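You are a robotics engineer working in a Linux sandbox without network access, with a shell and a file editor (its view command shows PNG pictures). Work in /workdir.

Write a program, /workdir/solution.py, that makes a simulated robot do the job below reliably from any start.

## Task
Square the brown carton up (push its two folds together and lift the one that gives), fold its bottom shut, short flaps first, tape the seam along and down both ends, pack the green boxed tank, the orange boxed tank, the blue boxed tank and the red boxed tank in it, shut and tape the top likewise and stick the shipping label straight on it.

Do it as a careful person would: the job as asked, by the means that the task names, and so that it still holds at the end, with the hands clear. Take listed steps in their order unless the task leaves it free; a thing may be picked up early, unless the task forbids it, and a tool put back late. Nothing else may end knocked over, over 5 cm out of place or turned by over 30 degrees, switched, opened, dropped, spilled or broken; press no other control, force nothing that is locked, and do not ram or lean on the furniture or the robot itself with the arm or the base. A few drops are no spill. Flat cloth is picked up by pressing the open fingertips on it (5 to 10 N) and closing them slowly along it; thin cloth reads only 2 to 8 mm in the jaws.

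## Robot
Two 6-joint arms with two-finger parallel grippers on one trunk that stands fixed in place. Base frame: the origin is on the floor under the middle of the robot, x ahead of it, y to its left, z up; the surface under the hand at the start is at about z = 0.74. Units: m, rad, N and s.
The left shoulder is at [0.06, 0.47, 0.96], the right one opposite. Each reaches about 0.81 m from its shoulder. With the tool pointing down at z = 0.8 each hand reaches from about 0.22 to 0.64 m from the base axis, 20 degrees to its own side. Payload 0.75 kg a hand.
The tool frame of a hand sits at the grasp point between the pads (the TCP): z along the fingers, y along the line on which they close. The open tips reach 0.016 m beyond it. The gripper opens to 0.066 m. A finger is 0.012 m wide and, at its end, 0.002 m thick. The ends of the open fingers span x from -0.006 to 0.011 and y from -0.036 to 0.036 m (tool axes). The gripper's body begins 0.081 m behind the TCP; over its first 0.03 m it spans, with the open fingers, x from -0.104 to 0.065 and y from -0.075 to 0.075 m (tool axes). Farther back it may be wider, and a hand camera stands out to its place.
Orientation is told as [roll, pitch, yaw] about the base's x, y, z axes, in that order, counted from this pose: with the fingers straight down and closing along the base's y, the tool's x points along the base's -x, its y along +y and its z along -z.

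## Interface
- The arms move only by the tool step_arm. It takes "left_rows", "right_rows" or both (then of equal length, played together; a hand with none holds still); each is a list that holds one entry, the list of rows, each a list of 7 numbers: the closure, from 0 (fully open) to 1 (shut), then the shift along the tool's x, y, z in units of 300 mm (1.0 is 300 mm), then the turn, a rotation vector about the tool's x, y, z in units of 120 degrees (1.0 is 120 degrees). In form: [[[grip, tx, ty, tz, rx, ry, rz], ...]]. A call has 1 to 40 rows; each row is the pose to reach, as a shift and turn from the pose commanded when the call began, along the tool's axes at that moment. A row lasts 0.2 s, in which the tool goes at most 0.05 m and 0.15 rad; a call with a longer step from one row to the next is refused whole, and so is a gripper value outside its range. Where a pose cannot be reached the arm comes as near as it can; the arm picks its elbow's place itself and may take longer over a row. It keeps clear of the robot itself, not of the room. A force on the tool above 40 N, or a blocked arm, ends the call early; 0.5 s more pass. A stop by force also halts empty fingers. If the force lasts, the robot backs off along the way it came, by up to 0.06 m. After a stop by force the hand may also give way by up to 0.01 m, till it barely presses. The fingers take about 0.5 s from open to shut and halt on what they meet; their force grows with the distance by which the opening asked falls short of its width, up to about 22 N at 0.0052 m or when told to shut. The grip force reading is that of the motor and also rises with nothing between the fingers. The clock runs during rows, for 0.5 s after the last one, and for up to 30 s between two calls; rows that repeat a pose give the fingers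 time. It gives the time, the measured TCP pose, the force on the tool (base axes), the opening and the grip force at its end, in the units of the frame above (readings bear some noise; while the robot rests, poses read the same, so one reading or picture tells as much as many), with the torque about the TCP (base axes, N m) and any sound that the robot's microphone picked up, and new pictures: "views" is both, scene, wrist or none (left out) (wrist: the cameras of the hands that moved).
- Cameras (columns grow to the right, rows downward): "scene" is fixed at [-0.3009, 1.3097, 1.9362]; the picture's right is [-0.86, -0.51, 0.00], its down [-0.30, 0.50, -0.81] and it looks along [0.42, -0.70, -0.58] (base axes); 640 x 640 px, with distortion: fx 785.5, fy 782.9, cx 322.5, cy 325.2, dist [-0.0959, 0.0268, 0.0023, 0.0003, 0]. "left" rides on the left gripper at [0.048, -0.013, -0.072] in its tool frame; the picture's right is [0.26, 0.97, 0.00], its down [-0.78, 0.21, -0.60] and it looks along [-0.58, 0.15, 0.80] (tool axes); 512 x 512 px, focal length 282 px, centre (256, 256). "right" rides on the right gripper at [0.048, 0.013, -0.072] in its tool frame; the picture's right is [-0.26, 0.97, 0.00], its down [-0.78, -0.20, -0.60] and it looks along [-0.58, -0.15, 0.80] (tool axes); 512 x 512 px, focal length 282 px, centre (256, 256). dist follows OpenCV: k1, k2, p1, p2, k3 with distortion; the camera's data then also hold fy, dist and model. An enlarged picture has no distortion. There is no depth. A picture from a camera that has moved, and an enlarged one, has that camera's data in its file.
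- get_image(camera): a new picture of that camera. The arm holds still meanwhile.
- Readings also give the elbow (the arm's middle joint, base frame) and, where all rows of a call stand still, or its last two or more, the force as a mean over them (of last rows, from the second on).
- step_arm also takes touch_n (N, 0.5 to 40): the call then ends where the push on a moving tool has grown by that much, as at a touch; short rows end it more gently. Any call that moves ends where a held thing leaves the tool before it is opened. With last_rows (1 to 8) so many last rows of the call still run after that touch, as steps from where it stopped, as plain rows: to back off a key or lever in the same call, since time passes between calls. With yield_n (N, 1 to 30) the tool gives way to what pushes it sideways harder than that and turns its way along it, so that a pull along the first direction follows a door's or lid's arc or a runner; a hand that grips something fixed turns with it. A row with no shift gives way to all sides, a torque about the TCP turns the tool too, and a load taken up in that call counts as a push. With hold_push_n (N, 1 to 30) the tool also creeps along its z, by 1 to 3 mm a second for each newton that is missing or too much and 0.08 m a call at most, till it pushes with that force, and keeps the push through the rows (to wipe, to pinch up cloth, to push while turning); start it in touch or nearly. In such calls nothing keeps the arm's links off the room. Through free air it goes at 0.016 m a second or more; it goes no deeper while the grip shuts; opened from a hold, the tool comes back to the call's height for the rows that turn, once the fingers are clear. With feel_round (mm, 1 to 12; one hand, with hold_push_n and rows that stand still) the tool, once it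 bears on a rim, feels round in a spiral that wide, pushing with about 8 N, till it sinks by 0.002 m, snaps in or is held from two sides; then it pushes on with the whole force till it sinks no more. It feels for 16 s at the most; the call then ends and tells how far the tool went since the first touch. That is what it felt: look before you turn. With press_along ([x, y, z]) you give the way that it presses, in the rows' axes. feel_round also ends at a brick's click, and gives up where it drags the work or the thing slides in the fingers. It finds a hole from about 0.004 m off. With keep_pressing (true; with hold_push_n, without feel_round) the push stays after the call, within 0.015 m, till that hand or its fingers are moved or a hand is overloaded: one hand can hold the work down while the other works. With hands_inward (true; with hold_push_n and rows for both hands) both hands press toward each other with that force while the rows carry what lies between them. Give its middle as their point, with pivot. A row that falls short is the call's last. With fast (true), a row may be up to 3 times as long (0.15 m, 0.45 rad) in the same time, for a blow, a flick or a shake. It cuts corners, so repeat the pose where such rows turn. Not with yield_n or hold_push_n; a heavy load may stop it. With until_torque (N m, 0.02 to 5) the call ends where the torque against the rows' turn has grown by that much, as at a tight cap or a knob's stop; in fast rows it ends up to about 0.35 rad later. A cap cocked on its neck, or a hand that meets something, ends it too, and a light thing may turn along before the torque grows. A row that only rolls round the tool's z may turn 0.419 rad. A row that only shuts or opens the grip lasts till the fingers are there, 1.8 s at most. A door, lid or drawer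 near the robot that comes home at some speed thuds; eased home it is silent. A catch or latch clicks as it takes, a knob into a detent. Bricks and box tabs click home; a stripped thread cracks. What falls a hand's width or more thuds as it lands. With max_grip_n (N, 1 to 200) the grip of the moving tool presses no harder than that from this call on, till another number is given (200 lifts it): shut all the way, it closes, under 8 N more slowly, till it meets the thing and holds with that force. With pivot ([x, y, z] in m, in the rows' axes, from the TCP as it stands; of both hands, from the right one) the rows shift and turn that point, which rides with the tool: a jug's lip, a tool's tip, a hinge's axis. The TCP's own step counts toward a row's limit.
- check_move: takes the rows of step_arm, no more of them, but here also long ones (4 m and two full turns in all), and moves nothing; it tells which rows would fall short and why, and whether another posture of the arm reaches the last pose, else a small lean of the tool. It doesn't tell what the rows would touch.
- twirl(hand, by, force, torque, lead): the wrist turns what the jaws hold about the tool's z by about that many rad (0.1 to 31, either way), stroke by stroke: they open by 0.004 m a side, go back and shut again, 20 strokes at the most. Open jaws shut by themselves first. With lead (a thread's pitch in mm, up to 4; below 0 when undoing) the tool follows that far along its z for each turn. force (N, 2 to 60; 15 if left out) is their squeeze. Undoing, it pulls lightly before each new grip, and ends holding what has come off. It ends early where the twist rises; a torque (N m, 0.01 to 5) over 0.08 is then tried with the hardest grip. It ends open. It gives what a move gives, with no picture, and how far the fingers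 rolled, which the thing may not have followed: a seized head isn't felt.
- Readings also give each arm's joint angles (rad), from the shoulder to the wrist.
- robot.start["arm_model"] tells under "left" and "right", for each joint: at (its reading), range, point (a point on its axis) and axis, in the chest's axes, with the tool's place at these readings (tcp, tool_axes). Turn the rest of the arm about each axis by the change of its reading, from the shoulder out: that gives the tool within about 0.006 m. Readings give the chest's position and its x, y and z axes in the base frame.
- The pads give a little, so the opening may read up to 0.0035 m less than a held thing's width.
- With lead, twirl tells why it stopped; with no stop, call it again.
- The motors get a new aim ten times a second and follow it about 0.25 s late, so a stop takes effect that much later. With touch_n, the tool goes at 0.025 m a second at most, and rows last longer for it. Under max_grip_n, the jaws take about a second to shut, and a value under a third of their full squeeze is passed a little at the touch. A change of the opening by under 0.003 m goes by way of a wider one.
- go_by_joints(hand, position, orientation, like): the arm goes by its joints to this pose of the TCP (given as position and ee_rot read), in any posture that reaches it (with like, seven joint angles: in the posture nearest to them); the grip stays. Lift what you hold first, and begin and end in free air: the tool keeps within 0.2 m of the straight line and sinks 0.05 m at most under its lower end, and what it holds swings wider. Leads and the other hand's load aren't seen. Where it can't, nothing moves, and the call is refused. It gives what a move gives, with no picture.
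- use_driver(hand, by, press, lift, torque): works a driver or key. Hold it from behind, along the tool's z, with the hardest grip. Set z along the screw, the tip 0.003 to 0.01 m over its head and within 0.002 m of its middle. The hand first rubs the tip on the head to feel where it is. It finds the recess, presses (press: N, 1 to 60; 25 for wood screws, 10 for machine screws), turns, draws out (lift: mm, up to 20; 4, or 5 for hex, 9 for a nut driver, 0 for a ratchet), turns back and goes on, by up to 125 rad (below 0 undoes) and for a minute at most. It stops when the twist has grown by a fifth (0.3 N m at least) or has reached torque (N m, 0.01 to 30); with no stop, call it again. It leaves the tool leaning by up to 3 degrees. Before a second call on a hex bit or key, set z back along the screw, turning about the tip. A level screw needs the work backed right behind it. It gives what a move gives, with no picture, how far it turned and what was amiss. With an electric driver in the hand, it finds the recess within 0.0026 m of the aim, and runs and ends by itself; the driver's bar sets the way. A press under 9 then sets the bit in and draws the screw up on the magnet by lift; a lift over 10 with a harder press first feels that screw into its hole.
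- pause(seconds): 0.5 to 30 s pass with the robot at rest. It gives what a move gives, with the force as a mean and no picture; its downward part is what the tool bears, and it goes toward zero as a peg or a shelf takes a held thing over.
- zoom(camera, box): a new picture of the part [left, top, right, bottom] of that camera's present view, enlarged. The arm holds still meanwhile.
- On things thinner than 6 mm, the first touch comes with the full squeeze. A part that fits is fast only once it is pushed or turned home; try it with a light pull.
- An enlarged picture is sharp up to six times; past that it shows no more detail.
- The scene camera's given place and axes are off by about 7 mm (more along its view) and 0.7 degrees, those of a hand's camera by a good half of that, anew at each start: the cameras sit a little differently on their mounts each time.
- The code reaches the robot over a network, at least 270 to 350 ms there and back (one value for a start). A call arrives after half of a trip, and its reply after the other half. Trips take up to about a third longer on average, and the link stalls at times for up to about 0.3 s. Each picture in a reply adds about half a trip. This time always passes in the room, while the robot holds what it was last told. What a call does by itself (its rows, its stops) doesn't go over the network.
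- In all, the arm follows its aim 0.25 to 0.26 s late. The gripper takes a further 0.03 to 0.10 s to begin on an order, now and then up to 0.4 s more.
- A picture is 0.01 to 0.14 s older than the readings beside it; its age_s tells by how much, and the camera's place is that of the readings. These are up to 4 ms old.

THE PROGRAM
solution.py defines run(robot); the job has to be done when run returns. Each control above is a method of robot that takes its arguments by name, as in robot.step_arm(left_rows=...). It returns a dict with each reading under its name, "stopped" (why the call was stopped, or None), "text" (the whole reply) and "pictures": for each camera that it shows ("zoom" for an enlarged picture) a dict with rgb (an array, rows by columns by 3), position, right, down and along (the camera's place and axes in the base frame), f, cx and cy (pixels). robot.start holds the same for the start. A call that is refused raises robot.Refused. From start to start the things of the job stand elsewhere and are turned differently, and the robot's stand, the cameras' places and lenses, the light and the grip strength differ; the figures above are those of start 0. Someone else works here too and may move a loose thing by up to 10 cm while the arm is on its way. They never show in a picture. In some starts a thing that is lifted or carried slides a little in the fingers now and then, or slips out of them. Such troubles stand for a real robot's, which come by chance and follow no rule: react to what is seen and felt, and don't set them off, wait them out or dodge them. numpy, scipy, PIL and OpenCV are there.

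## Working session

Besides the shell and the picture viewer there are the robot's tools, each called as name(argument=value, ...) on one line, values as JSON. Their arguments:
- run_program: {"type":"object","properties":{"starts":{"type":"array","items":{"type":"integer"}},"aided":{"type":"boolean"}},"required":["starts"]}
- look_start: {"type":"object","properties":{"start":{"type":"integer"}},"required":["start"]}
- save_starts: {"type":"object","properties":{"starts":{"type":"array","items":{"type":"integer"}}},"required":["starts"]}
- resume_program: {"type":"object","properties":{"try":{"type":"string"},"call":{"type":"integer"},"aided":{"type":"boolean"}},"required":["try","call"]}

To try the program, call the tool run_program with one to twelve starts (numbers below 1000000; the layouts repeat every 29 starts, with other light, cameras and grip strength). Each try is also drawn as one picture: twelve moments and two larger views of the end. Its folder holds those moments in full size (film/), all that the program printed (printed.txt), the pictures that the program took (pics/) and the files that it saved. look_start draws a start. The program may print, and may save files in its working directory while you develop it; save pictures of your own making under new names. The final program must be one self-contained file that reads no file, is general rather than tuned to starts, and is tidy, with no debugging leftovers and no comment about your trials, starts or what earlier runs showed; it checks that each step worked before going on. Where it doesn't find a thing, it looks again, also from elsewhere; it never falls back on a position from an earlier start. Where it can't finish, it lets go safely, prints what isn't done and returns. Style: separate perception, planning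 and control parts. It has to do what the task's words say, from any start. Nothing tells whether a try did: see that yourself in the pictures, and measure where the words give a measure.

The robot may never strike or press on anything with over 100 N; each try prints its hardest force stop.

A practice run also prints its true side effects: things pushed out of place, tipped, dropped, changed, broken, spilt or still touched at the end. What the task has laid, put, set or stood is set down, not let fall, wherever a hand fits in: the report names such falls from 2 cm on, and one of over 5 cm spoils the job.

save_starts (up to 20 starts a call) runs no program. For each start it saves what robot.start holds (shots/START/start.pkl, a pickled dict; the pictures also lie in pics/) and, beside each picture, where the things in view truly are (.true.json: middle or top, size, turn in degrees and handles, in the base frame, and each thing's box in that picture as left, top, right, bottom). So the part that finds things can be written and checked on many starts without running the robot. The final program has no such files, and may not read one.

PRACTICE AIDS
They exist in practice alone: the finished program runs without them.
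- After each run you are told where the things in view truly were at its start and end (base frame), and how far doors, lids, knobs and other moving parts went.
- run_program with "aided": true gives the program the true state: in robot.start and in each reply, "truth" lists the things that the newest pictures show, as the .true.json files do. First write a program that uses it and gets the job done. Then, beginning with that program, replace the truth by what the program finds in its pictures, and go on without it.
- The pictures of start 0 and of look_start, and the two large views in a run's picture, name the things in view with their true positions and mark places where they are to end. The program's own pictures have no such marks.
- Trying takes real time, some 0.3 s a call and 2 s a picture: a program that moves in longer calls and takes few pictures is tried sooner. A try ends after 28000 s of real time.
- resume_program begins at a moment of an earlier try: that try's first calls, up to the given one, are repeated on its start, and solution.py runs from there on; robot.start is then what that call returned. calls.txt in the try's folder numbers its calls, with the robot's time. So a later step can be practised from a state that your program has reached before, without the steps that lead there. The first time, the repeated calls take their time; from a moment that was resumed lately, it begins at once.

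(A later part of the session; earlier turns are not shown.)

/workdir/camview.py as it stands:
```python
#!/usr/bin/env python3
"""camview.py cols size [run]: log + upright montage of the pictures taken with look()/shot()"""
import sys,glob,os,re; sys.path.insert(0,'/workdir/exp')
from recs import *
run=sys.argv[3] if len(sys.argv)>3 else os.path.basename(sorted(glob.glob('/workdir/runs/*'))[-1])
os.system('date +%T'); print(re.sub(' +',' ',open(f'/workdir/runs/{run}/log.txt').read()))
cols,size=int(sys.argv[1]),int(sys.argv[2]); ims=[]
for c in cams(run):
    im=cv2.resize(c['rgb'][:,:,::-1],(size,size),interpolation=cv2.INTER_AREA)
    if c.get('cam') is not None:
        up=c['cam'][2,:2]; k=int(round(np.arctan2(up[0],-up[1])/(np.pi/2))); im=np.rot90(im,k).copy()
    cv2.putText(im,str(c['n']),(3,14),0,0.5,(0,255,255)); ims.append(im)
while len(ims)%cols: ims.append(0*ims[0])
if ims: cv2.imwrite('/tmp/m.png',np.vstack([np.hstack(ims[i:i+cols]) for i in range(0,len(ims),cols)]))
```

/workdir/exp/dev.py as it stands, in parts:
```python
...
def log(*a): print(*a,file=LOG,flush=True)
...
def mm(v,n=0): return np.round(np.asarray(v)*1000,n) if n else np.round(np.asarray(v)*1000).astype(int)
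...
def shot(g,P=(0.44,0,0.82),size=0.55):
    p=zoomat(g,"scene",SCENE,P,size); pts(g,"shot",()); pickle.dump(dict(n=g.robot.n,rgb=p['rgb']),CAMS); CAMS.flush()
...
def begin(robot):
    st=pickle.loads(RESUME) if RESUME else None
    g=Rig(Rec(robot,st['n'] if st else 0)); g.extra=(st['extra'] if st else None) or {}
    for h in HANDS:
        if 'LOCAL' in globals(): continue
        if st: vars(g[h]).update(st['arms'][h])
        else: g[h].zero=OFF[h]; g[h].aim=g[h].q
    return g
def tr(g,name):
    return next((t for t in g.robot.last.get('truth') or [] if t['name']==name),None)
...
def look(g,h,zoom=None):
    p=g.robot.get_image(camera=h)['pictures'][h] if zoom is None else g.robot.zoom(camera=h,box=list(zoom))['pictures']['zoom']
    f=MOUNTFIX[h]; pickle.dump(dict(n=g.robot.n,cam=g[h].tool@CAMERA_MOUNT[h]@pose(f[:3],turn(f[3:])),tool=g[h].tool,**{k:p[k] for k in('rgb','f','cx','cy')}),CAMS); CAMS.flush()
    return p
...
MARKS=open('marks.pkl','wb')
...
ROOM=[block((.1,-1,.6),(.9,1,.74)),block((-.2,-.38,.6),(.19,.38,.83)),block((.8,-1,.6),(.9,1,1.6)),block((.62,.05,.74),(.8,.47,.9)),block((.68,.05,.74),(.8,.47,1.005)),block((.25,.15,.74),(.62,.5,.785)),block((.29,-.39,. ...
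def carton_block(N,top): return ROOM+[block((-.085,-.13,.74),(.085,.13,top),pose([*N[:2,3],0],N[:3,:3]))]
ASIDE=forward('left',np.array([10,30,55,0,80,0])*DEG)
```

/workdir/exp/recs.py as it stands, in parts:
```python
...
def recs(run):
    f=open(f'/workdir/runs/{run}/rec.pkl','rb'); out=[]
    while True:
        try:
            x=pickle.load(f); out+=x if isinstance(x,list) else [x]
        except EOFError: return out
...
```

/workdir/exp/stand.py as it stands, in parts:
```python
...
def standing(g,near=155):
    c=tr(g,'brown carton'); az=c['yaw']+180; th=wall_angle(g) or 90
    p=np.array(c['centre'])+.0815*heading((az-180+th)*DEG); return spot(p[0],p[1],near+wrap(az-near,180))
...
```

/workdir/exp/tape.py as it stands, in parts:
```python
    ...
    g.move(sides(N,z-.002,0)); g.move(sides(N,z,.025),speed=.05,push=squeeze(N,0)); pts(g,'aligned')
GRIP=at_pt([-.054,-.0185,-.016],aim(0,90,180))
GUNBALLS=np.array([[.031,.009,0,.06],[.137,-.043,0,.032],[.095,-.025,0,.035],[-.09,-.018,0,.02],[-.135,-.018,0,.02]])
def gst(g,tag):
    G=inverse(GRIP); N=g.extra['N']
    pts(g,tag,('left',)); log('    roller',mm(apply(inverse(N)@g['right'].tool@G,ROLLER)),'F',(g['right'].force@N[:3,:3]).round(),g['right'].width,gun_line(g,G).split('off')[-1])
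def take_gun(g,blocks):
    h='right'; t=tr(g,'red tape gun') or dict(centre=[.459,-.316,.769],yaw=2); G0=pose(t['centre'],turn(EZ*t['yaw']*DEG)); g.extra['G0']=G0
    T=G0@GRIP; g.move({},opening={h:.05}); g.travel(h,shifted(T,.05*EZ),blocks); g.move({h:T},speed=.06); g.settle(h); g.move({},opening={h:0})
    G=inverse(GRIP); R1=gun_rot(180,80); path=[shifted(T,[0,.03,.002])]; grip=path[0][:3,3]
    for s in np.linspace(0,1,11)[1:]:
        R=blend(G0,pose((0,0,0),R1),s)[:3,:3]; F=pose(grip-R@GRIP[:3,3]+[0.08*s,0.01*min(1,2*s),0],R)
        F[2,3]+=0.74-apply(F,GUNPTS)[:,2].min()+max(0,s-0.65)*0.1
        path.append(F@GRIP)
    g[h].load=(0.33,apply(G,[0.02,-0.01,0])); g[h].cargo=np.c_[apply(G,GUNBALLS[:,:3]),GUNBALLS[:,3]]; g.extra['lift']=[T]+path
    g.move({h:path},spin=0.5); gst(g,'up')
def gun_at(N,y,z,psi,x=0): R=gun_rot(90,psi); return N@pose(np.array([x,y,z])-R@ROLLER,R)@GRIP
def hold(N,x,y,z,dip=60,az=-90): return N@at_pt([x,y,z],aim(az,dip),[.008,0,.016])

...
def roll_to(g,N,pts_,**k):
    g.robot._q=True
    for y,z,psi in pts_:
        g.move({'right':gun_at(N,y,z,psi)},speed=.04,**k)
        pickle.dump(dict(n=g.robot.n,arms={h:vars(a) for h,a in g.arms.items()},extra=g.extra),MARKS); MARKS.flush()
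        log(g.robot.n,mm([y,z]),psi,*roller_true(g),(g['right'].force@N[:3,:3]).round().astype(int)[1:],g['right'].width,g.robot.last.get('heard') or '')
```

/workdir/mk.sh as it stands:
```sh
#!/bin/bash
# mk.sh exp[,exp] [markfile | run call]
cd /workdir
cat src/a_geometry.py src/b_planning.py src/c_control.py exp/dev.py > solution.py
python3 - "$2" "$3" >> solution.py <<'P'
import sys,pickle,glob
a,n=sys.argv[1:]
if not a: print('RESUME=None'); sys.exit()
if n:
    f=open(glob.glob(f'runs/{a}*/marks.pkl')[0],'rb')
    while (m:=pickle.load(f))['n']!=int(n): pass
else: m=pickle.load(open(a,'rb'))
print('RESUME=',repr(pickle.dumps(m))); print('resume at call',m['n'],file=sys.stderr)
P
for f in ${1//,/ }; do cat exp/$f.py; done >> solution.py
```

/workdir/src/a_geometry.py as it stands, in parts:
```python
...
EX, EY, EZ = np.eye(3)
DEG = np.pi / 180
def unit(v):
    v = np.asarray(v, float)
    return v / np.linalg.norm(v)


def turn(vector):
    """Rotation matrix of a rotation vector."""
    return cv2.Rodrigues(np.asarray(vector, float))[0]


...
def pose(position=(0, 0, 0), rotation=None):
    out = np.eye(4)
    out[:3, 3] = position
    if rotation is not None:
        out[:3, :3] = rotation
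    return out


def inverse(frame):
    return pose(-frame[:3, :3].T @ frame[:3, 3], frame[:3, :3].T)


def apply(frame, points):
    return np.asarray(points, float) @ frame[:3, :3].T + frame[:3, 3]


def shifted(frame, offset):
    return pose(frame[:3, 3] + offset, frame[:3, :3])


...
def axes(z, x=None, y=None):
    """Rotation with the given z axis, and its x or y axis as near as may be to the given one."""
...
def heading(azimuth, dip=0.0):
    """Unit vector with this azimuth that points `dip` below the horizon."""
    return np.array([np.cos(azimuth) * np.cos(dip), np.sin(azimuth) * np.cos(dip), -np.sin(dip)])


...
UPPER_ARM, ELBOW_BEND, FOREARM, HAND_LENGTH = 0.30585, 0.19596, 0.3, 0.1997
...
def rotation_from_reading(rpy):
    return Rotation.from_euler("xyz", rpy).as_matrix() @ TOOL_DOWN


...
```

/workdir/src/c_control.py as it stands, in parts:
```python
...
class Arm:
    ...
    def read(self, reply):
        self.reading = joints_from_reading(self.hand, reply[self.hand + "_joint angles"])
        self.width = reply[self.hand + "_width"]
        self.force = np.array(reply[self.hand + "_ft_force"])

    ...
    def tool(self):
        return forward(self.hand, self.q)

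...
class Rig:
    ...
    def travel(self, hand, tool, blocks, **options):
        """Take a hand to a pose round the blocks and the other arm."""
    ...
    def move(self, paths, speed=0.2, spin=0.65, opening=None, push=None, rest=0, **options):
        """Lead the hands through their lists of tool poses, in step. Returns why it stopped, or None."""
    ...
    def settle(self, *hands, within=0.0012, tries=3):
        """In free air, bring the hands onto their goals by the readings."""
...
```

View /tmp/m.png

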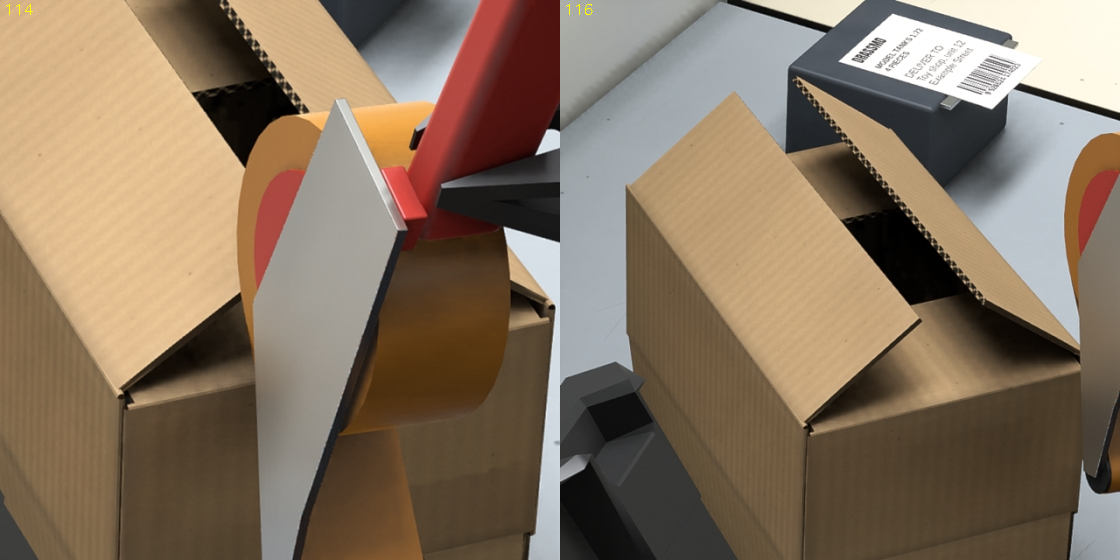

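```bash
cd /workdir && cat > /tmp/f.py <<'E'
import sys; sys.path.insert(0,'/workdir/exp')
from recs import *
def aim(az,dip,roll=0): return axes(heading(az*DEG,dip*DEG),x=heading(az*DEG,(dip+90)*DEG))@turn(EZ*roll*DEG)
def at_pt(P,R,pt=(0.003,0,0.016)): return pose(np.asarray(P)-R@np.asarray(pt),R)
for run,az,roll in(('040_start0',159,0),('041_start0',159,0),('042_start0',159,0),('044_start0',140,180),('045_start0',140,180),('046_start0',140,180)):
    G=inverse(at_pt([-.054,-.0185,-.016],aim(0,90,roll))); out=[]
    for r in recs(run):
        if r['call']!='step_arm' or 'right_rows' not in r['args']: continue
        T=pose(r['right_position'],rotation_from_reading(r['right_ee_rot'])); W=T[:3,3]-HAND_LENGTH*T[:3,2]
        M=np.array(r['right_wrist_torque'])+np.cross(T[:3,3]-W,r['right_ft_force'])-np.cross(apply(T@G,[.02,-.01,0])-W,[0,0,-3.2])
        p=apply(T@G,[.141,-.05,0])-W; t=heading(az*DEG); A=np.c_[np.cross(p,t),np.cross(p,EZ)]
        f=np.linalg.lstsq(A,M,rcond=None)[0]; out.append(f"{r['n']}:{f[0]:.1f},{f[1]:.1f}"+('*'*(r.get('heard') or '').count('rip')))
    print(run,*out)
E
python3 /tmp/f.py
```

```text
040_start0 61:-1.7,3.4 62:-1.6,-3.4 63:1.4,3.5 64:0.0,2.3 65:-3.3,-3.2 66:5.1,-2.3 70:-5.0,-0.8 71:-5.6,-1.1 73:-1.8,-4.4 74:-3.7,1.0 75:-2.0,6.6***
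041_start0 83:0.5,-5.1 85:-0.0,-4.5 87:1.4,1.4 89:1.9,4.5 90:-2.2,8.8 92:-3.1,-0.6
042_start0 74:5.9,-3.4 76:1.1,-1.6 78:-4.0,-1.2 79:-8.0,0.4 80:-7.0,-2.0 81:-3.2,-2.8 82:8.1,-4.2 84:-5.8,0.5
044_start0 75:0.2,-3.9 76:-0.5,-3.7 77:5.3,-0.3 81:-7.1,-2.8* 82:-13.9,-1.7 83:-13.1,-2.5 84:-2.3,-0.9 85:-2.0,-0.2 87:-0.5,5.3**** 92:-0.0,0.8***** 94:-4.7,2.6 95:-2.9,5.5* 97:0.4,11.3** 98:-2.0,7.7*
045_start0 92:0.9,2.9 93:-0.8,3.5* 94:-0.4,2.9 95:0.0,3.8* 96:-0.5,1.9 97:-0.6,2.4 98:-0.3,3.1 99:0.3,0.4* 100:0.3,1.2 101:-0.2,1.3* 102:-1.7,2.8 103:-2.3,2.4 104:-3.6,-2.3 105:-3.4,-1.4 106:-3.8,-1.5 107:2.0,1.2 108:1.1,0.8 109:2.4,0.7 110:2.3,-2.3 111:1.9,-1.9 112:2.2,-1.3 113:-1.7,-1.3 114:-1.6,-1.3 115:-2.0,-1.2 118:2.8,-1.7
046_start0 81:-4.5,-1.2 82:-5.3,-2.1 83:-5.8,-1.3 84:-0.6,-3.3 85:-1.2,-3.1 86:0.2,-3.1 87:-4.0,-0.5 88:-2.3,-1.5 89:-1.7,-0.1 90:-2.0,0.5 91:-1.4,0.3 92:-0.8,-0.8 93:-0.8,-0.3 97:-2.9,-0.7 98:-1.8,-1.3 99:-2.5,-1.1 100:-3.1,-1.6 101:-4.4,-1.4 102:1.0,0.0 103:2.3,0.4 104:2.8,0.7 105:3.6,0.6 106:4.0,-1.1 107:3.5,-1.1 108:4.1,-0.4 109:2.4,-1.7 110:2.9,-0.3 111:-1.7,-0.6 115:2.5,-1.6
```

```bash
cd /workdir && cat >> exp/tape.py <<'E'
def regrip(g):
    global GRIP
    t=tr(g,'red tape gun'); G=g['right'].tool@inverse(GRIP)
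    c,hd=apply(inverse(G),[t['centre'],t['handles'][0]]); a,b=unit([.0935,.018,0]),unit(c-hd)
    GRIP=inverse(pose(c,turn(np.cross(a,b)*[0,1,1])))@GRIP; g.extra['GRIP']=GRIP; log('regrip',mm(c),(np.cross(a,b)/DEG).round(1))
E
cat > exp/s3.py <<'E'
def run(robot):
  g=begin(robot); h='right'; top=.925
  try:
    N=shifted(standing(g),top*EZ); t=N[:3,1]; regrip(g)
    roll_to(g,N,[(-.16,-.055,125),(-.14,-.055,125)])
    for f in(1.5,3,4.5): roll_to(g,N,[(-.14,-.055,125)],push={h:f*t})
    roll_to(g,N,[(-.14,-.04,125),(-.14,-.025,125),(-.14,-.01,125),(-.139,.003,125)],push={h:3*t})
    roll_to(g,N,[(-.132,.012,115)],push={h:2*t-2*EZ})
    roll_to(g,N,[(-.122,.012,105),(-.11,.012,95),(-.095,.012,90),(-.08,.012,90),(-.01,.012,90)],push={h:-5*EZ})
    g.move({'left':[hold(N,0,.085,.04)]},speed=.05,push={'left':0*EZ},opening={'left':.066})
    g.travel('left',hold(N,.062,0.02,.02,50,-160),carton_block(N,top)); g.move({'left':hold(N,.062,0.02,0,50,-160)},speed=.03,push={'left':-10*EZ}); gst(g,'side')
    N=shifted(standing(g),top*EZ)
    roll_to(g,N,[(.06,.012,80),(.1,.012,60),(.122,.012,45)])
    roll_to(g,N,[(.134,.009,40),(.14,0,30)],push={h:-1*EZ-1*t})
    roll_to(g,N,[(.14,-.012,25),(.14,-.025,25),(.14,-.04,25),(.14,-.055,25)],push={h:-5*t})
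    roll_to(g,N,[(.14,-.055,40),(.14,-.055,50),(.142,-.055,60),(.146,-.055,70),(.15,-.055,80),(.2,-.055,60)],push={h:0*EZ})
    g.move({'left':shifted(g['left'].goal,.05*EZ)},push={'left':0*EZ}); g.travel('left',ASIDE,carton_block(N,.93)); shot(g,apply(N,[0,0.1,0]),.2); g.move({h:gun_at(N,.2,0,60,-.1)}); shot(g,apply(N,[0,0.03,0]),.3)
  except Exception: log(traceback.format_exc(limit=-2))
E
./mk.sh stand,tape,s3 044 80
```

```text
resume at call 80
```

resume_program(try="044_start0", call=80, aided=true)

```text
start 0: the program ran to its end; ended at 230 s after 19 calls; force stops 0; side effects: order carton front bottom is still touched; tape gun is still touched; order carton back bottom is still touched; picture: runs/047_start0/film.png
truly, at the start (base frame, m): brown carton middle [0.44, 0.07, 0.742], turned -90.0 degrees; boxed tank middle [0.35, 0.275, 0.761], turned 3.0 degrees; brown carton inside top [0.395, 0.07, 0.823], turned -90.0 degrees; boxed tank middle [0.32, 0.394, 0.761], turned 75.0 degrees; boxed tank middle [0.482, 0.33, 0.761], turned 173.0 degrees; boxed tank middle [0.459, 0.461, 0.761], turned 29.0 degrees; shipping label middle [0.555, -0.45, 0.815], turned -90.0 degrees; brown carton back bottom flap middle [0.349, -0.09, 0.751], turned to 0.0 degrees (shut 90.0, open 0.0); brown carton front bottom flap middle [0.349, 0.07, 0.742], turned to 0.0 degrees (shut 90.0, open 0.0); brown carton left bottom flap middle [0.353, 0.115, 0.748], turned to 0.0 degrees (shut 90.0, open 0.0); brown carton back wall middle [0.44, -0.09, 0.751], turned to 178.0 degrees (shut 90.0, open 0.0); brown carton left wall middle [0.44, 0.115, 0.748], turned to 2.0 degrees (shut 90.0, open 0.0); brown carton back top flap middle [0.531,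 -0.09, 0.751], turned to 0.0 degrees (shut 90.0, open 0.0); brown carton front top flap middle [0.531, 0.07, 0.742], turned to 0.0 degrees (shut 90.0, open 0.0); brown carton left top flap middle [0.527, 0.115, 0.748], turned to 0.0 degrees (shut 90.0, open 0.0); spray mask middle [0.375, 0.62, 0.754], turned -89.0 degrees
truly, at the end (base frame, m): brown carton middle [0.483, 0.159, 0.868], turned 115.0 degrees; boxed tank middle [0.35, 0.283, 0.761], turned 10.0 degrees; brown carton inside top [0.412, 0.125, 0.917], turned 115.0 degrees; boxed tank middle [0.32, 0.394, 0.761], turned 75.0 degrees; boxed tank middle [0.482, 0.33, 0.761], turned 173.0 degrees; boxed tank middle [0.459, 0.461, 0.761], turned 29.0 degrees; shipping label middle [0.555, -0.45, 0.815], turned -90.0 degrees; brown carton left bottom flap middle [0.448, 0.051, 0.92], turned to 89.7 degrees (shut 90.0, open 0.0); brown carton left wall middle [0.461, 0.012, 0.873], turned to 87.6 degrees (shut 90.0, open 0.0); red tape gun middle [0.463, -0.015, 1.052], turned -93.0 degrees; brown carton front bottom flap middle [0.449, 0.143, 0.922], turned to 88.9 degrees (shut 90.0, open 0.0); brown carton back bottom flap middle [0.364, 0.111, 0.953], turned to 48.5 degrees (shut 90.0, open 0.0); brown carton back wall middle [0.332, 0.096, 0.878], turned to 92.4 degrees (shut 90.0, open 0.0); brown carton left top flap middle [0.457, 0.009, 0.785], turned to -1.4 degrees (shut 90.0, open 0.0); brown carton right bottom flap middle [0.373, 0.206, 0.92], turned to 89.6 degrees (shut 90.0, open 0.0); brown carton front top flap middle [0.469, 0.152, 0.779], turned to 14.8 degrees (shut 90.0, open 0.0)
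truly, parts that move: brown carton back bottom flap turns from 90 (shut) to 0 (open) degrees: 0 at the start, 0 to 90.3 on the way, 48.5 at the end; brown carton front bottom flap turns from 90 (shut) to 0 (open) degrees: 0 at the start, 0 to 90.3 on the way, 88.9 at the end; brown carton left bottom flap turns from 90 (shut) to 0 (open) degrees: 0 at the start, 0 to 90 on the way, 89.7 at the end; brown carton back wall turns from 90 (shut) to 0 (open) degrees: 178 at the start, 90 to 178 on the way, 92.4 at the end; brown carton left wall turns from 90 (shut) to 0 (open) degrees: 2 at the start, 2 to 90 on the way, 87.6 at the end; brown carton back top flap turns from 90 (shut) to 0 (open) degrees: 0 at the start, 0 to 0 on the way, 0 at the end; brown carton front top flap turns from 90 (shut) to 0 (open) degrees: 0 at the start, 0 to 15.1 on the way, 14.8 at the end; brown carton left top flap turns from 90 (shut) to 0 (open) degrees: 0 at the start, -1.5 to 0 on the way, -1.4 at the end
```

```bash
cd /workdir && ./camview.py 2 500
```

```text
02:22:27
regrip [-3 -2 -9] [-1. 5. -0.5]
81 [-160 -55] 125 [ 0 -154 -57] [ -3 -153 -57] [-5 -7] 0.0218 
82 [-140 -55] 125 [ -3 -140 -56] [ -4 -140 -57] [-7 -8] 0.0218 
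83 [-140 -55] 125 [ -2 -141 -58] [ -3 -139 -57] [-6 -7] 0.0218 
84 [-140 -55] 125 [ -2 -141 -62] [ -4 -136 -57] [-8 -6] 0.0222 
85 [-140 -55] 125 [ -1 -141 -69] [ -2 -128 -57] [-8 -7] 0.0229 
86 [-140 -40] 125 [ -2 -142 -59] [ -3 -126 -43] [-3 -8] 0.023 
87 [-140 -25] 125 [ 0 -141 -42] [ -2 -126 -28] [-2 -9] 0.023 
88 [-140 -10] 125 [ 0 -141 -28] [ -2 -126 -13] [-2 -9] 0.023 
89 [-139 3] 125 [ 0 -140 -14] [ -3 -126 0] [-2 -8] 0.023 
90 [-132 12] 115 [ -2 -141 -10] [ -5 -123 2] [-6 -5] 0.023 
91 [-122 12] 105 [ -5 -138 -13] [ -8 -126 -7] [-6 -6] 0.0227 
92 [-110 12] 95 [ -6 -140 -11] [ -10 -124 -7] [-6 -4] 0.0227 
93 [-95 12] 90 [ -8 -140 -11] [ -11 -114 -7] [-7 -5] 0.0234 
94 [-80 12] 90 [ -8 -138 -10] [ -12 -101 -6] [-7 -4] 0.0245 rip
95 [-10 12] 90 [ -14 -139 -6] [-12 -56 -7] [-9 -5] 0.0301 
98 224s side th 89.3 90 90 53 90 | 9 0 - - [454 131 871] 118.0 90 l[436 19 926] F[ 3 -2 13]
 roller [ -2 -11 -6] F [ 4. -1. -5.] 0.0218 c[11 2 -1] h[12 2 6]
 STOP 99 stopped in row 22 (right hand): the arm was blocked; the commanded pose is now the measured one
Traceback (most recent call last):
 File "solution.py", line 432, in move
 return self.play(rows, options)
 ~~~~~~~~~^^^^^^^^^^^^^^^
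 File "solution.py", line 468, in play
 raise Trouble(stopped)
<run_path>.Trouble: stopped in row 22 (right hand): the arm was blocked; the commanded pose is now the measured one
```

View /tmp/m.png

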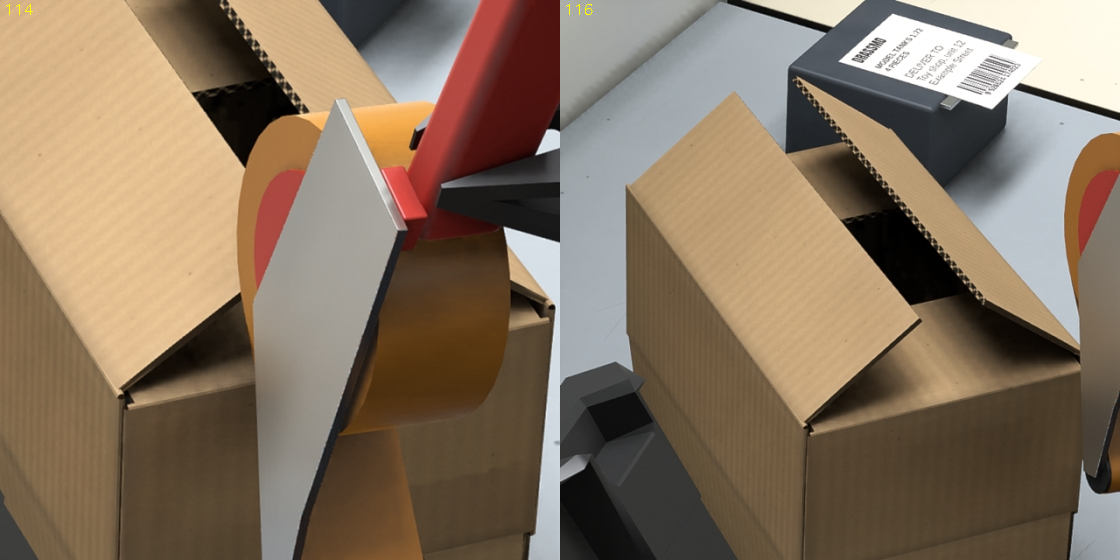

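```bash
cd /workdir && sed -i "s|^if ims: cv2.imwrite|cv2.imwrite('/tmp/m.png',np.zeros((8,8,3),np.uint8))\nif ims: cv2.imwrite|" camview.py && cat > exp/s3.py <<'E'
def run(robot):
  g=begin(robot); h='right'; top=.925
  try:
    N=shifted(standing(g),top*EZ); t=N[:3,1]; regrip(g)
    roll_to(g,N,[(.145,-.012,12),(.14,-.012,12)])
    for f in(2,4,6,8): roll_to(g,N,[(.14,-.012,12)],push={h:-f*t})
    roll_to(g,N,[(.14,z,12) for z in(-.02,-.03,-.04,-.05,-.06,-.07)])
    roll_to(g,N,[(.142,-.06,30),(.144,-.06,45),(.144,-.06,55),(.146,-.06,65),(.15,-.06,75),(.2,-.055,60)],push={h:0*EZ})
    g.move({'left':shifted(g['left'].goal,.05*EZ)},push={'left':0*EZ}); g.travel('left',ASIDE,carton_block(N,.93)); shot(g,apply(N,[0,0.1,0]),.2); g.move({h:gun_at(N,.2,0,60,-.1)}); log(g.robot.last.get('heard')); shot(g,apply(N,[0,0.03,0]),.3)
  except Exception: log(traceback.format_exc(limit=-2))
E
./mk.sh stand,tape,s3 045 106
```

```text
resume at call 106
```

resume_program(try="045_start0", call=106, aided=true)

```text
start 0: the program ran to its end; ended at 287 s after 23 calls; force stops 0; side effects: tape gun is still touched; picture: runs/048_start0/film.png
truly, at the start (base frame, m): brown carton middle [0.44, 0.07, 0.742], turned -90.0 degrees; boxed tank middle [0.35, 0.275, 0.761], turned 3.0 degrees; brown carton inside top [0.395, 0.07, 0.823], turned -90.0 degrees; boxed tank middle [0.32, 0.394, 0.761], turned 75.0 degrees; boxed tank middle [0.482, 0.33, 0.761], turned 173.0 degrees; boxed tank middle [0.459, 0.461, 0.761], turned 29.0 degrees; shipping label middle [0.555, -0.45, 0.815], turned -90.0 degrees; brown carton back bottom flap middle [0.349, -0.09, 0.751], turned to 0.0 degrees (shut 90.0, open 0.0); brown carton front bottom flap middle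 [0.349, 0.07, 0.742], turned to 0.0 degrees (shut 90.0, open 0.0); brown carton left bottom flap middle [0.353, 0.115, 0.748], turned to 0.0 degrees (shut 90.0, open 0.0); brown carton back wall middle [0.44, -0.09, 0.751], turned to 178.0 degrees (shut 90.0, open 0.0); brown carton left wall middle [0.44, 0.115, 0.748], turned to 2.0 degrees (shut 90.0, open 0.0); brown carton back top flap middle [0.531, -0.09, 0.751], turned to 0.0 degrees (shut 90.0, open 0.0); brown carton front top flap middle [0.531, 0.07, 0.742], turned to 0.0 degrees (shut 90.0, open 0.0); brown carton left top flap middle [0.527, 0.115, 0.748], turned to 0.0 degrees (shut 90.0, open 0.0); spray mask middle [0.375, 0.62, 0.754], turned -89.0 degrees
truly, at the end (base frame, m): brown carton middle [0.466, 0.02, 0.871], turned 142.0 degrees; boxed tank middle [0.35, 0.275, 0.761], turned 3.0 degrees; brown carton inside top [0.415, -0.044, 0.916], turned 142.0 degrees; boxed tank middle [0.32, 0.394, 0.761], turned 75.0 degrees; boxed tank middle [0.482, 0.33, 0.761], turned 173.0 degrees; boxed tank middle [0.459, 0.461, 0.761], turned 29.0 degrees; shipping label middle [0.555, -0.45, 0.815], turned -90.0 degrees; red tape gun middle [0.168, 0.033, 1.065], turned -38.0 degrees; spray mask middle [0.585, 0.62, 0.754], turned -90.0 degrees; spray mask middle [0.655, 0.62, 0.754], turned -91.0 degrees; brown carton right bottom flap middle [0.344, 0.01, 0.918], turned to 89.8 degrees (shut 90.0, open 0.0); spray mask middle [0.515, 0.62, 0.754], turned -92.0 degrees; spray mask middle [0.725, 0.62, 0.754], turned -88.0 degrees; brown carton right wall middle [0.313, 0.036, 0.871], turned to 87.6 degrees (shut 90.0, open 0.0); spray mask middle [0.445, 0.62, 0.754], turned -88.0 degrees; brown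 carton back bottom flap middle [0.385, -0.073, 0.922], turned to 90.0 degrees (shut 90.0, open 0.0)
truly, parts that move: brown carton back bottom flap turns from 90 (shut) to 0 (open) degrees: 0 at the start, 0 to 90.3 on the way, 90 at the end; brown carton front bottom flap turns from 90 (shut) to 0 (open) degrees: 0 at the start, 0 to 90.2 on the way, 90.1 at the end; brown carton left bottom flap turns from 90 (shut) to 0 (open) degrees: 0 at the start, 0 to 0 on the way, 0 at the end; brown carton back wall turns from 90 (shut) to 0 (open) degrees: 178 at the start, 92.4 to 178 on the way, 92.4 at the end; brown carton left wall turns from 90 (shut) to 0 (open) degrees: 2 at the start, 2 to 2 on the way, 2 at the end; brown carton back top flap turns from 90 (shut) to 0 (open) degrees: 0 at the start, 0 to 0 on the way, 0 at the end; brown carton front top flap turns from 90 (shut) to 0 (open) degrees: 0 at the start, 0 to 7.7 on the way, 7.7 at the end; brown carton left top flap turns from 90 (shut) to 0 (open) degrees: 0 at the start, 0 to 0 on the way, 0 at the end
```

```bash
cd /workdir && ./camview.py 2 500
```

```text
02:27:05
regrip [-3 -2 0] [-0.3 1.5 -1.4]
107 [145 -12] 12 [ 0 142 -9] [ -2 143 -10] [-6 -2] 0.0218 
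108 [140 -12] 12 [ -2 141 -14] [ -3 141 -14] [ 7 -7] 0.0218 
109 [140 -12] 12 [ -1 143 -16] [ -1 142 -15] [ 8 -6] 0.0218 
110 [140 -12] 12 [ 2 142 -19] [ 2 139 -13] [10 -6] 0.0222 rip
111 [140 -12] 12 [ 3 141 -38] [ 1 131 -16] [ 6 -6] 0.0237 rip
112 [140 -12] 12 [ 3 143 -52] [ 2 122 -14] [ 8 -6] 0.025 rip
113 [140 -20] 12 [ 3 143 -56] [ 2 122 -17] [ 5 -2] 0.025 
114 [140 -30] 12 [ 5 143 -65] [ 2 120 -27] [ 6 -2] 0.025 
115 [140 -40] 12 [ 4 143 -76] [ 3 121 -36] [ 5 -1] 0.025 
116 [140 -50] 12 [ 4 143 -86] [ 3 120 -46] [ 2 -1] 0.0253 
117 [140 -60] 12 [ 6 143 -96] [ 4 120 -55] [ 2 -1] 0.0253 
118 [140 -70] 12 [ 6 141 -104] [ 4 119 -67] [ 0 -1] 0.0253 
119 [142 -60] 30 [ 3 176 -91] [ 3 143 -61] [ 5 -8] 0.0253 
120 [144 -60] 45 [ 4 184 -84] [ 2 144 -63] [ 5 -7] 0.0253 
121 [144 -60] 55 [ 4 190 -76] [ 3 147 -61] [ 5 -7] 0.0253 
122 [146 -60] 65 [ 6 189 -68] [ 3 149 -61] [ 4 -6] 0.025 
123 [150 -60] 75 [ 6 198 -57] [ 4 159 -58] [ 4 -3] 0.0246 
124 [200 -55] 60 [ 9 235 -63] [ 4 204 -54] [-5 -3] 0.024 snap
127 284s shot th 87.6 90 - 90 90 | - - - - [466 20 871] 142.0 90
None
129 286s shot th 87.6 - - 90 90 | - - - - [466 20 871] 142.0 90
```

View /tmp/m.png

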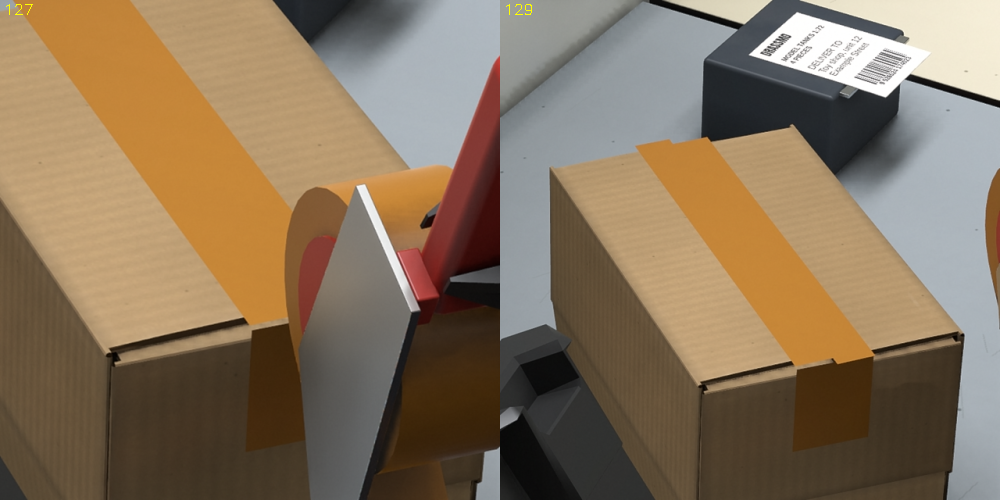

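```bash
cd /workdir && python3 - <<'E'
s=open('exp/tape.py').read()
s=s.replace("GRIP=at_pt([-.054,-.0185,-.016],aim(0,90,180))","GRIP=at_pt([-.04,-.0185,-.013],aim(0,56,180))")
a=s.index('def take_gun'); b=s.index('def gun_at')
s=s[:a]+'''def take_gun(g,blocks):
    h='right'; t=tr(g,'red tape gun') or dict(centre=[.459,-.316,.769],yaw=2); G0=pose(t['centre'],turn(EZ*t['yaw']*DEG)); g.extra['G0']=G0
    T=G0@GRIP; g.move({},opening={h:.045}); g.travel(h,shifted(T,.05*EZ),blocks); g.move({h:T},speed=.06); g.settle(h); look(g,h); g.move({},opening={h:0})
    G=inverse(GRIP); gst(g,'gripped')
    g[h].load=(0.33,apply(G,[0.02,-0.01,0])); g[h].cargo=np.c_[apply(G,GUNBALLS[:,:3]),GUNBALLS[:,3]]
    g.move({h:shifted(T,[0,.01,.05])},speed=.05); gst(g,'up'); g.move({h:shifted(T,[0,.01,.15])},speed=.08,rest=5); gst(g,'up'); look(g,h); shot(g,(.45,-.3,.9),.4)
'''+s[b:]
open('exp/tape.py','w').write(s)
E
cat > exp/s3.py <<'E'
def run(robot):
  g=begin(robot); h='right'; top=.925
  try:
    N=g.extra['N']=shifted(standing(g),top*EZ); t=N[:3,1]; B=carton_block(N,.98); g.travel('left',hold(N,-.003,.085,.07),B); take_gun(g,B)
    g.travel(h,gun_at(N,-.18,-.05,140),B); gst(g,'ready')
    g.move({'left':hold(N,-.003,.085,.025)},speed=.05,opening={'left':.066}); g.move({'left':hold(N,0,.085,0)},speed=.03,opening={'left':.04},push={'left':-14*EZ}); gst(g,'held')
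    N=shifted(standing(g),top*EZ); regrip(g)
    roll_to(g,N,[(-.14,-.052,140)])
    for f in(2,4,6): roll_to(g,N,[(-.14,-.052,140)],push={h:f*t})
    roll_to(g,N,[(-.14,z,140) for z in(-.04,-.03,-.02,-.01,0)])
    roll_to(g,N,[(-.138,.015,135),(-.13,.022,120)],push={h:2*t})
    roll_to(g,N,[(-.118,.012,100),(-.11,.012,95),(-.095,.012,90),(-.08,.012,90),(-.01,.012,90)],push={h:-7*EZ}); look(g,'left')
    g.move({'left':[hold(N,0,.085,.04)]},speed=.05,push={'left':0*EZ},opening={'left':.066})
    g.travel('left',hold(N,.062,0.02,.02,50,-160),carton_block(N,top)); g.move({'left':hold(N,.062,0.02,0,50,-160)},speed=.03,push={'left':-12*EZ}); gst(g,'side')
    N=shifted(standing(g),top*EZ)
    roll_to(g,N,[(.06,.012,80),(.1,.012,60),(.122,.012,45)])
    roll_to(g,N,[(.137,.009,40),(.145,-.003,30)],push={h:-1*EZ})
    roll_to(g,N,[(.14,z,30) for z in(-.008,-.02,-.03,-.04,-.05)],push={h:-6*t})
    roll_to(g,N,[(.14,-.055,45),(.142,-.055,60),(.146,-.055,70),(.15,-.055,80),(.2,-.055,60),(.215,-.055,60),(.23,-.055,60)],push={h:0*EZ})
    g.move({'left':shifted(g['left'].goal,.05*EZ)},push={'left':0*EZ}); g.travel('left',ASIDE,carton_block(N,.93)); g.move({h:gun_at(N,.2,0,60,-.1)}); shot(g,apply(N,[0,0.03,0]),.3)
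  except Exception: log(traceback.format_exc(limit=-2))
E
./mk.sh stand,tape,s3 043 67
```

```text
resume at call 67
```

resume_program(try="043_start0", call=67, aided=true)

```text
start 0: the program ran to its end; ended at 268 s after 57 calls; force stops 0; side effects: tape gun is still touched; picture: runs/049_start0/film.png
truly, at the start (base frame, m): brown carton middle [0.44, 0.07, 0.742], turned -90.0 degrees; boxed tank middle [0.35, 0.275, 0.761], turned 3.0 degrees; brown carton inside top [0.395, 0.07, 0.823], turned -90.0 degrees; boxed tank middle [0.32, 0.394, 0.761], turned 75.0 degrees; boxed tank middle [0.482, 0.33, 0.761], turned 173.0 degrees; boxed tank middle [0.459, 0.461, 0.761], turned 29.0 degrees; shipping label middle [0.555, -0.45, 0.815], turned -90.0 degrees; brown carton back bottom flap middle [0.349, -0.09, 0.751], turned to 0.0 degrees (shut 90.0, open 0.0); brown carton front bottom flap middle [0.349, 0.07, 0.742], turned to 0.0 degrees (shut 90.0, open 0.0); brown carton left bottom flap middle [0.353, 0.115, 0.748], turned to 0.0 degrees (shut 90.0, open 0.0); brown carton back wall middle [0.44, -0.09, 0.751], turned to 178.0 degrees (shut 90.0, open 0.0); brown carton left wall middle [0.44, 0.115, 0.748], turned to 2.0 degrees (shut 90.0, open 0.0); brown carton back top flap middle [0.531, -0.09, 0.751], turned to 0.0 degrees (shut 90.0, open 0.0); brown carton front top flap middle [0.531, 0.07, 0.742], turned to 0.0 degrees (shut 90.0, open 0.0); brown carton left top flap middle [0.527, 0.115, 0.748], turned to 0.0 degrees (shut 90.0, open 0.0); spray mask middle [0.375, 0.62, 0.754], turned -89.0 degrees
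truly, at the end (base frame, m): brown carton middle [0.467, 0.02, 0.871], turned 140.0 degrees; boxed tank middle [0.35, 0.275, 0.761], turned 3.0 degrees; brown carton inside top [0.414, -0.042, 0.916], turned 140.0 degrees; boxed tank middle [0.32, 0.394, 0.761], turned 75.0 degrees; boxed tank middle [0.482, 0.33, 0.761], turned 173.0 degrees; boxed tank middle [0.459, 0.461, 0.761], turned 29.0 degrees; shipping label middle [0.555, -0.45, 0.815], turned -90.0 degrees; red tape gun middle [0.162, 0.016, 1.065], turned -49.0 degrees; spray mask middle [0.585, 0.62, 0.754], turned -90.0 degrees; spray mask middle [0.655, 0.62, 0.754], turned -91.0 degrees; brown carton right bottom flap middle [0.345, 0.014, 0.918], turned to 90.0 degrees (shut 90.0, open 0.0); spray mask middle [0.515, 0.62, 0.754], turned -92.0 degrees; brown carton right wall middle [0.315, 0.042, 0.871], turned to 87.6 degrees (shut 90.0, open 0.0); spray mask middle [0.725, 0.62, 0.754], turned -88.0 degrees; spray mask middle [0.445, 0.62, 0.754], turned -88.0 degrees; brown carton back bottom flap middle [0.383, -0.069, 0.922], turned to 90.3 degrees (shut 90.0, open 0.0)
truly, parts that move: brown carton back bottom flap turns from 90 (shut) to 0 (open) degrees: 0 at the start, 0 to 90.3 on the way, 90.3 at the end; brown carton front bottom flap turns from 90 (shut) to 0 (open) degrees: 0 at the start, 0 to 90.3 on the way, 90.2 at the end; brown carton left bottom flap turns from 90 (shut) to 0 (open) degrees: 0 at the start, 0 to 90 on the way, 90 at the end; brown carton back wall turns from 90 (shut) to 0 (open) degrees: 178 at the start, 92.1 to 178 on the way, 92.4 at the end; brown carton left wall turns from 90 (shut) to 0 (open) degrees: 2 at the start, 2 to 87.9 on the way, 87.6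 at the end; brown carton back top flap turns from 90 (shut) to 0 (open) degrees: 0 at the start, -1.3 to 0.3 on the way, -1.3 at the end; brown carton front top flap turns from 90 (shut) to 0 (open) degrees: 0 at the start, 0 to 7 on the way, 6.8 at the end; brown carton left top flap turns from 90 (shut) to 0 (open) degrees: 0 at the start, 0 to 0.1 on the way, 0.1 at the end
```

```bash
cd /workdir && ./camview.py 3 360
```

```text
02:34:47
76 175s gripped th 87.9 53 89 44 89 | - 0 - - [465 16 871] 140.0 90 l[345 6 994] F[ 2 -3 0]
 roller [-118 -350 -158] F [-4. 2. 2.] 0.0219 c[-1 -1 1] h[-3 2 0]
77 177s up th 87.9 53 89 44 89 | - 0 - - [465 16 871] 140.0 90 l[345 6 994] F[ 2 -5 0]
 roller [-111 -345 -106] F [ 0. 1. -6.] 0.0219 c[ 0 0 -10] h[ 4 1 15]
78 180s up th 87.9 53 89 44 89 | - 0 - 0 [465 16 871] 140.0 90 l[345 6 995] F[ 2 -3 0]
 roller [-107 -342 -4] F [ 0. -1. -6.] 0.0219 c[ -1 0 -12] h[ 4 1 18]
80 180s shot th 87.9 53 89 44 89 | - - - 0 [465 16 871] 140.0 90
81 188s ready th 87.9 53 89 44 89 | - - - 0 [465 16 871] 140.0 90 l[344 7 995] F[ 2 -2 -1]
 roller [ 0 -182 -51] F [-9. 9. -5.] 0.0219 c[ -4 -1 -16] h[ 0 1 13]
83 192s held th 87.6 90 90 90 90 | - - -1 0 [469 21 871] 139.0 90 l[348 9 926] F[ 4 -6 18]
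 roller [ 1 -182 -49] F [-8. 8. -4.] 0.0219 c[ -4 -2 -16] h[ 1 0 13]
regrip [ -4 -2 -16] [-3.3 17.3 -0.7]
84 [-140 -52] 140 [ -2 -142 -52] [ 1 -143 -52] [ 3 -3] 0.0219 
85 [-140 -52] 140 [ -1 -142 -53] [ 0 -143 -52] [ 1 -3] 0.0219 
86 [-140 -52] 140 [ -3 -143 -57] [ -1 -142 -52] [-4 -4] 0.0221 rip
87 [-140 -52] 140 [ -6 -141 -63] [ -2 -140 -53] [-7 -4] 0.0222 
88 [-140 -40] 140 [ -8 -140 -60] [ -6 -131 -43] [-11 -6] 0.023 
89 [-140 -30] 140 [ -9 -140 -52] [ -7 -131 -36] [-12 -6] 0.023 
90 [-140 -20] 140 [ -11 -140 -41] [ -9 -131 -24] [-4 -7] 0.023 
91 [-140 -10] 140 [ -12 -140 -39] [ -11 -131 -21] [-8 -8] 0.023 rip
92 [-140 0] 140 [ -15 -140 -29] [ -14 -130 -11] [-9 -8] 0.023 
93 [-138 15] 135 [ -16 -140 -7] [ -9 -132 16] [-4 -4] 0.023 
94 [-130 22] 120 [ -2 -120 11] [ -2 -116 16] [-1 -5] 0.0221 
95 [-118 12] 100 [ -7 -114 11] [ -7 -117 10] [-4 6] 0.0218 rip
96 [-110 12] 95 [ -7 -108 11] [ -8 -112 11] [-4 6] 0.0218 
97 [-95 12] 90 [ -6 -94 11] [ -8 -98 10] [-3 6] 0.0218 rip
98 [-80 12] 90 [ -6 -80 10] [ -7 -83 11] [-3 6] 0.0218 rip
99 [-10 12] 90 [-4 -9 12] [ -5 -14 11] [-1 7] 0.0218 rip, rip
103 225s side th 87.6 90 90 90 90 | 5 - - - [465 19 871] 140.0 90 l[436 21 927] F[ 0 4 18]
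 roller [ 3 -10 11] F [ 5. -0. 2.] 0.0218 c[ 1 -1 3] h[0 1 3]
104 [60 12] 80 [-2 58 11] [ 0 54 12] [-3 -1] 0.0218 rip, rip
105 [100 12] 60 [-5 95 11] [ 0 96 11] [-5 -3] 0.0218 rip, rip
106 [122 12] 45 [ -5 118 10] [ -1 119 11] [-3 0] 0.0218 rip
107 [137 9] 40 [-10 132 9] [ -5 131 9] [4 2] 0.0218 
108 [145 -3] 30 [-20 119 11] [-15 124 3] [3 2] 0.0222 
109 [140 -8] 30 [-18 81 10] [-12 90 -3] [-3 -2] 0.0227 
110 [140 -20] 30 [-17 84 9] [-10 91 -4] [-1 2] 0.0227 
111 [140 -30] 30 [-15 78 12] [-7 89 -9] [0 4] 0.0237 
112 [140 -40] 30 [-14 76 10] [ -4 90 -12] [-4 6] 0.0243 
113 [140 -50] 30 [-12 73 11] [ -2 91 -21] [-4 7] 0.0262 
114 [140 -55] 45 [-8 93 10] [ 6 129 -25] [8 9] 0.0291 
115 [142 -55] 60 [-3 89 10] [ 13 134 -16] [ 6 13] 0.0298 
116 [146 -55] 70 [-3 88 10] [ 18 139 -9] [ 3 17] 0.0306 
117 [150 -55] 80 [-2 84 10] [ 26 139 1] [ 2 20] 0.0298 
118 [200 -55] 60 [-48 235 -59] [ 0 209 -52] [-7 -7] 0.0238 snap
119 [215 -55] 60 [-25 231 -60] [ -2 217 -52] [-6 -5] 0.023 
120 [230 -55] 60 [-32 242 -69] [ -7 226 -61] [ 3 -4] 0.023 
124 267s shot th 87.6 - - 90 90 | - - - - [467 20 871] 140.0 90
```

View /tmp/m.png

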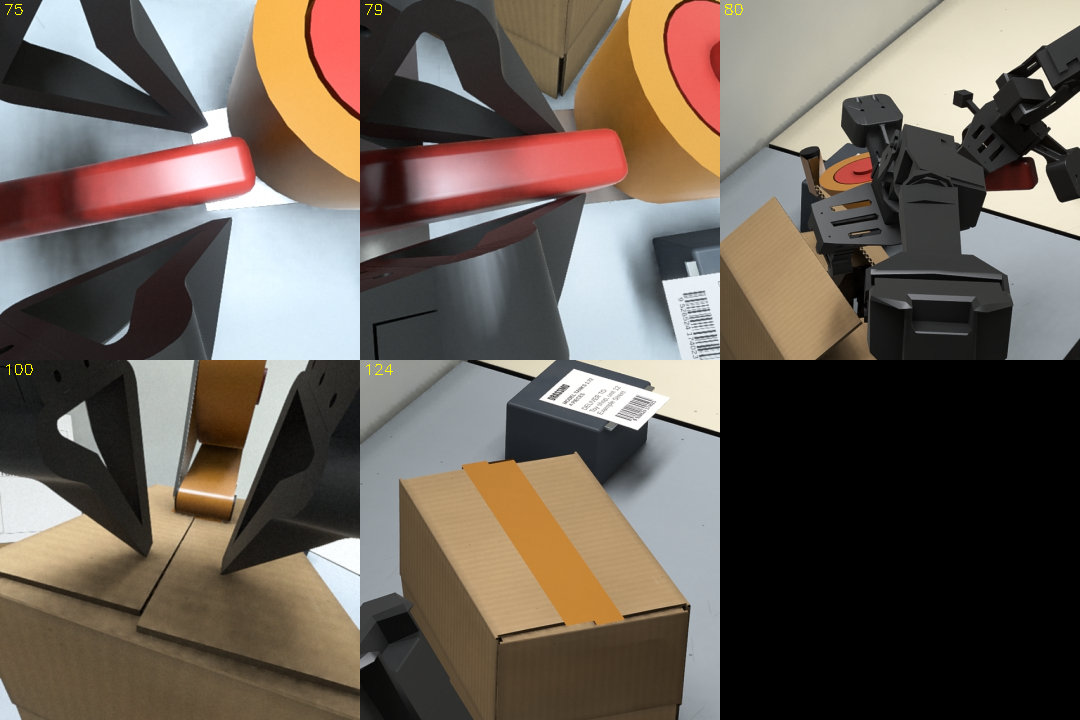

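```bash
cd /workdir && cat > exp/lab1.py <<'E'
def lab(g,tag):
    t=tr(g,'shipping label') or {}; f=tr(g,'label feeder') or {}
    pickle.dump(dict(n=g.robot.n,arms={h:vars(a) for h,a in g.arms.items()},extra=g.extra),MARKS); MARKS.flush()
    log(g.robot.n,tag,'label',mm(t.get('centre',[0])),t.get('yaw'),t.get('tilt'),t.get('size'),'feeder',mm(f.get('centre',[0])),'tip',mm(apply(g['right'].tool,[.003,0,.016])),g['right'].width,g['right'].force.round())
def run(robot):
  g=begin(robot); h='right'
  try:
    t=tr(g,'shipping label'); F=pose(t['centre'],turn(EZ*(t['yaw']+90)*DEG))
    g.travel('left',ASIDE,ROOM); g.move({},opening={h:.016})
    P=lambda x,z,dip=20,az=-35: F@at_pt([x,0.0,z],aim(az,dip,-90))
    S=lambda: shot(g,apply(g[h].tool,[0,0,.05]),.22)
    g.travel(h,P(-.075,0),ROOM[:3]); g.settle(h); lab(g,'before'); look(g,h)
    g.move({h:P(-.045,0)},speed=.03); g.settle(h); lab(g,'in'); S(); look(g,h)
    g.move({},opening={h:0}); lab(g,'shut'); S()
    g.move({h:P(-.06,.02)},speed=.03); lab(g,'up'); S()
    g.move({h:P(-.09,.06)},speed=.03); lab(g,'up'); S()
    g.move({h:P(-.1,.14)},speed=.05); lab(g,'up'); S(); look(g,h)
  except Exception: log(traceback.format_exc(limit=-2))
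E
./mk.sh stand,lab1 && ./loc.py 0 | grep -v shot
```

```text
6 before label [ 555 -450 815] -90 0 None feeder [0] tip [ 480 -449 815] 0.016 [0. 0. 0.]
9 in label [ 555 -450 815] -90 0 None feeder [0] tip [ 511 -449 815] 0.016 [-0. 0. -0.]
12 shut label [ 557 -454 820] -92 5 None feeder [0] tip [ 511 -451 819] 0.0067 [-0. -0. 1.]
14 up label [ 542 -454 831] -93 11 None feeder [0] tip [ 496 -451 836] 0.0039 [ 2. -0. -1.]
16 up label [ 505 -449 849] -93 22 None feeder [0] tip [ 462 -449 865] 0.001 [ 1. -1. -5.]
18 up label [ 494 -447 921] -94 30 None feeder [0] tip [ 453 -449 945] 0.0031 [-0. 0. -6.]
CONTACTS label~right.finger0@14.8-24.8 label~right.finger1@16.7-24.8
MOVED label 122
sim 25s wall 2s
```

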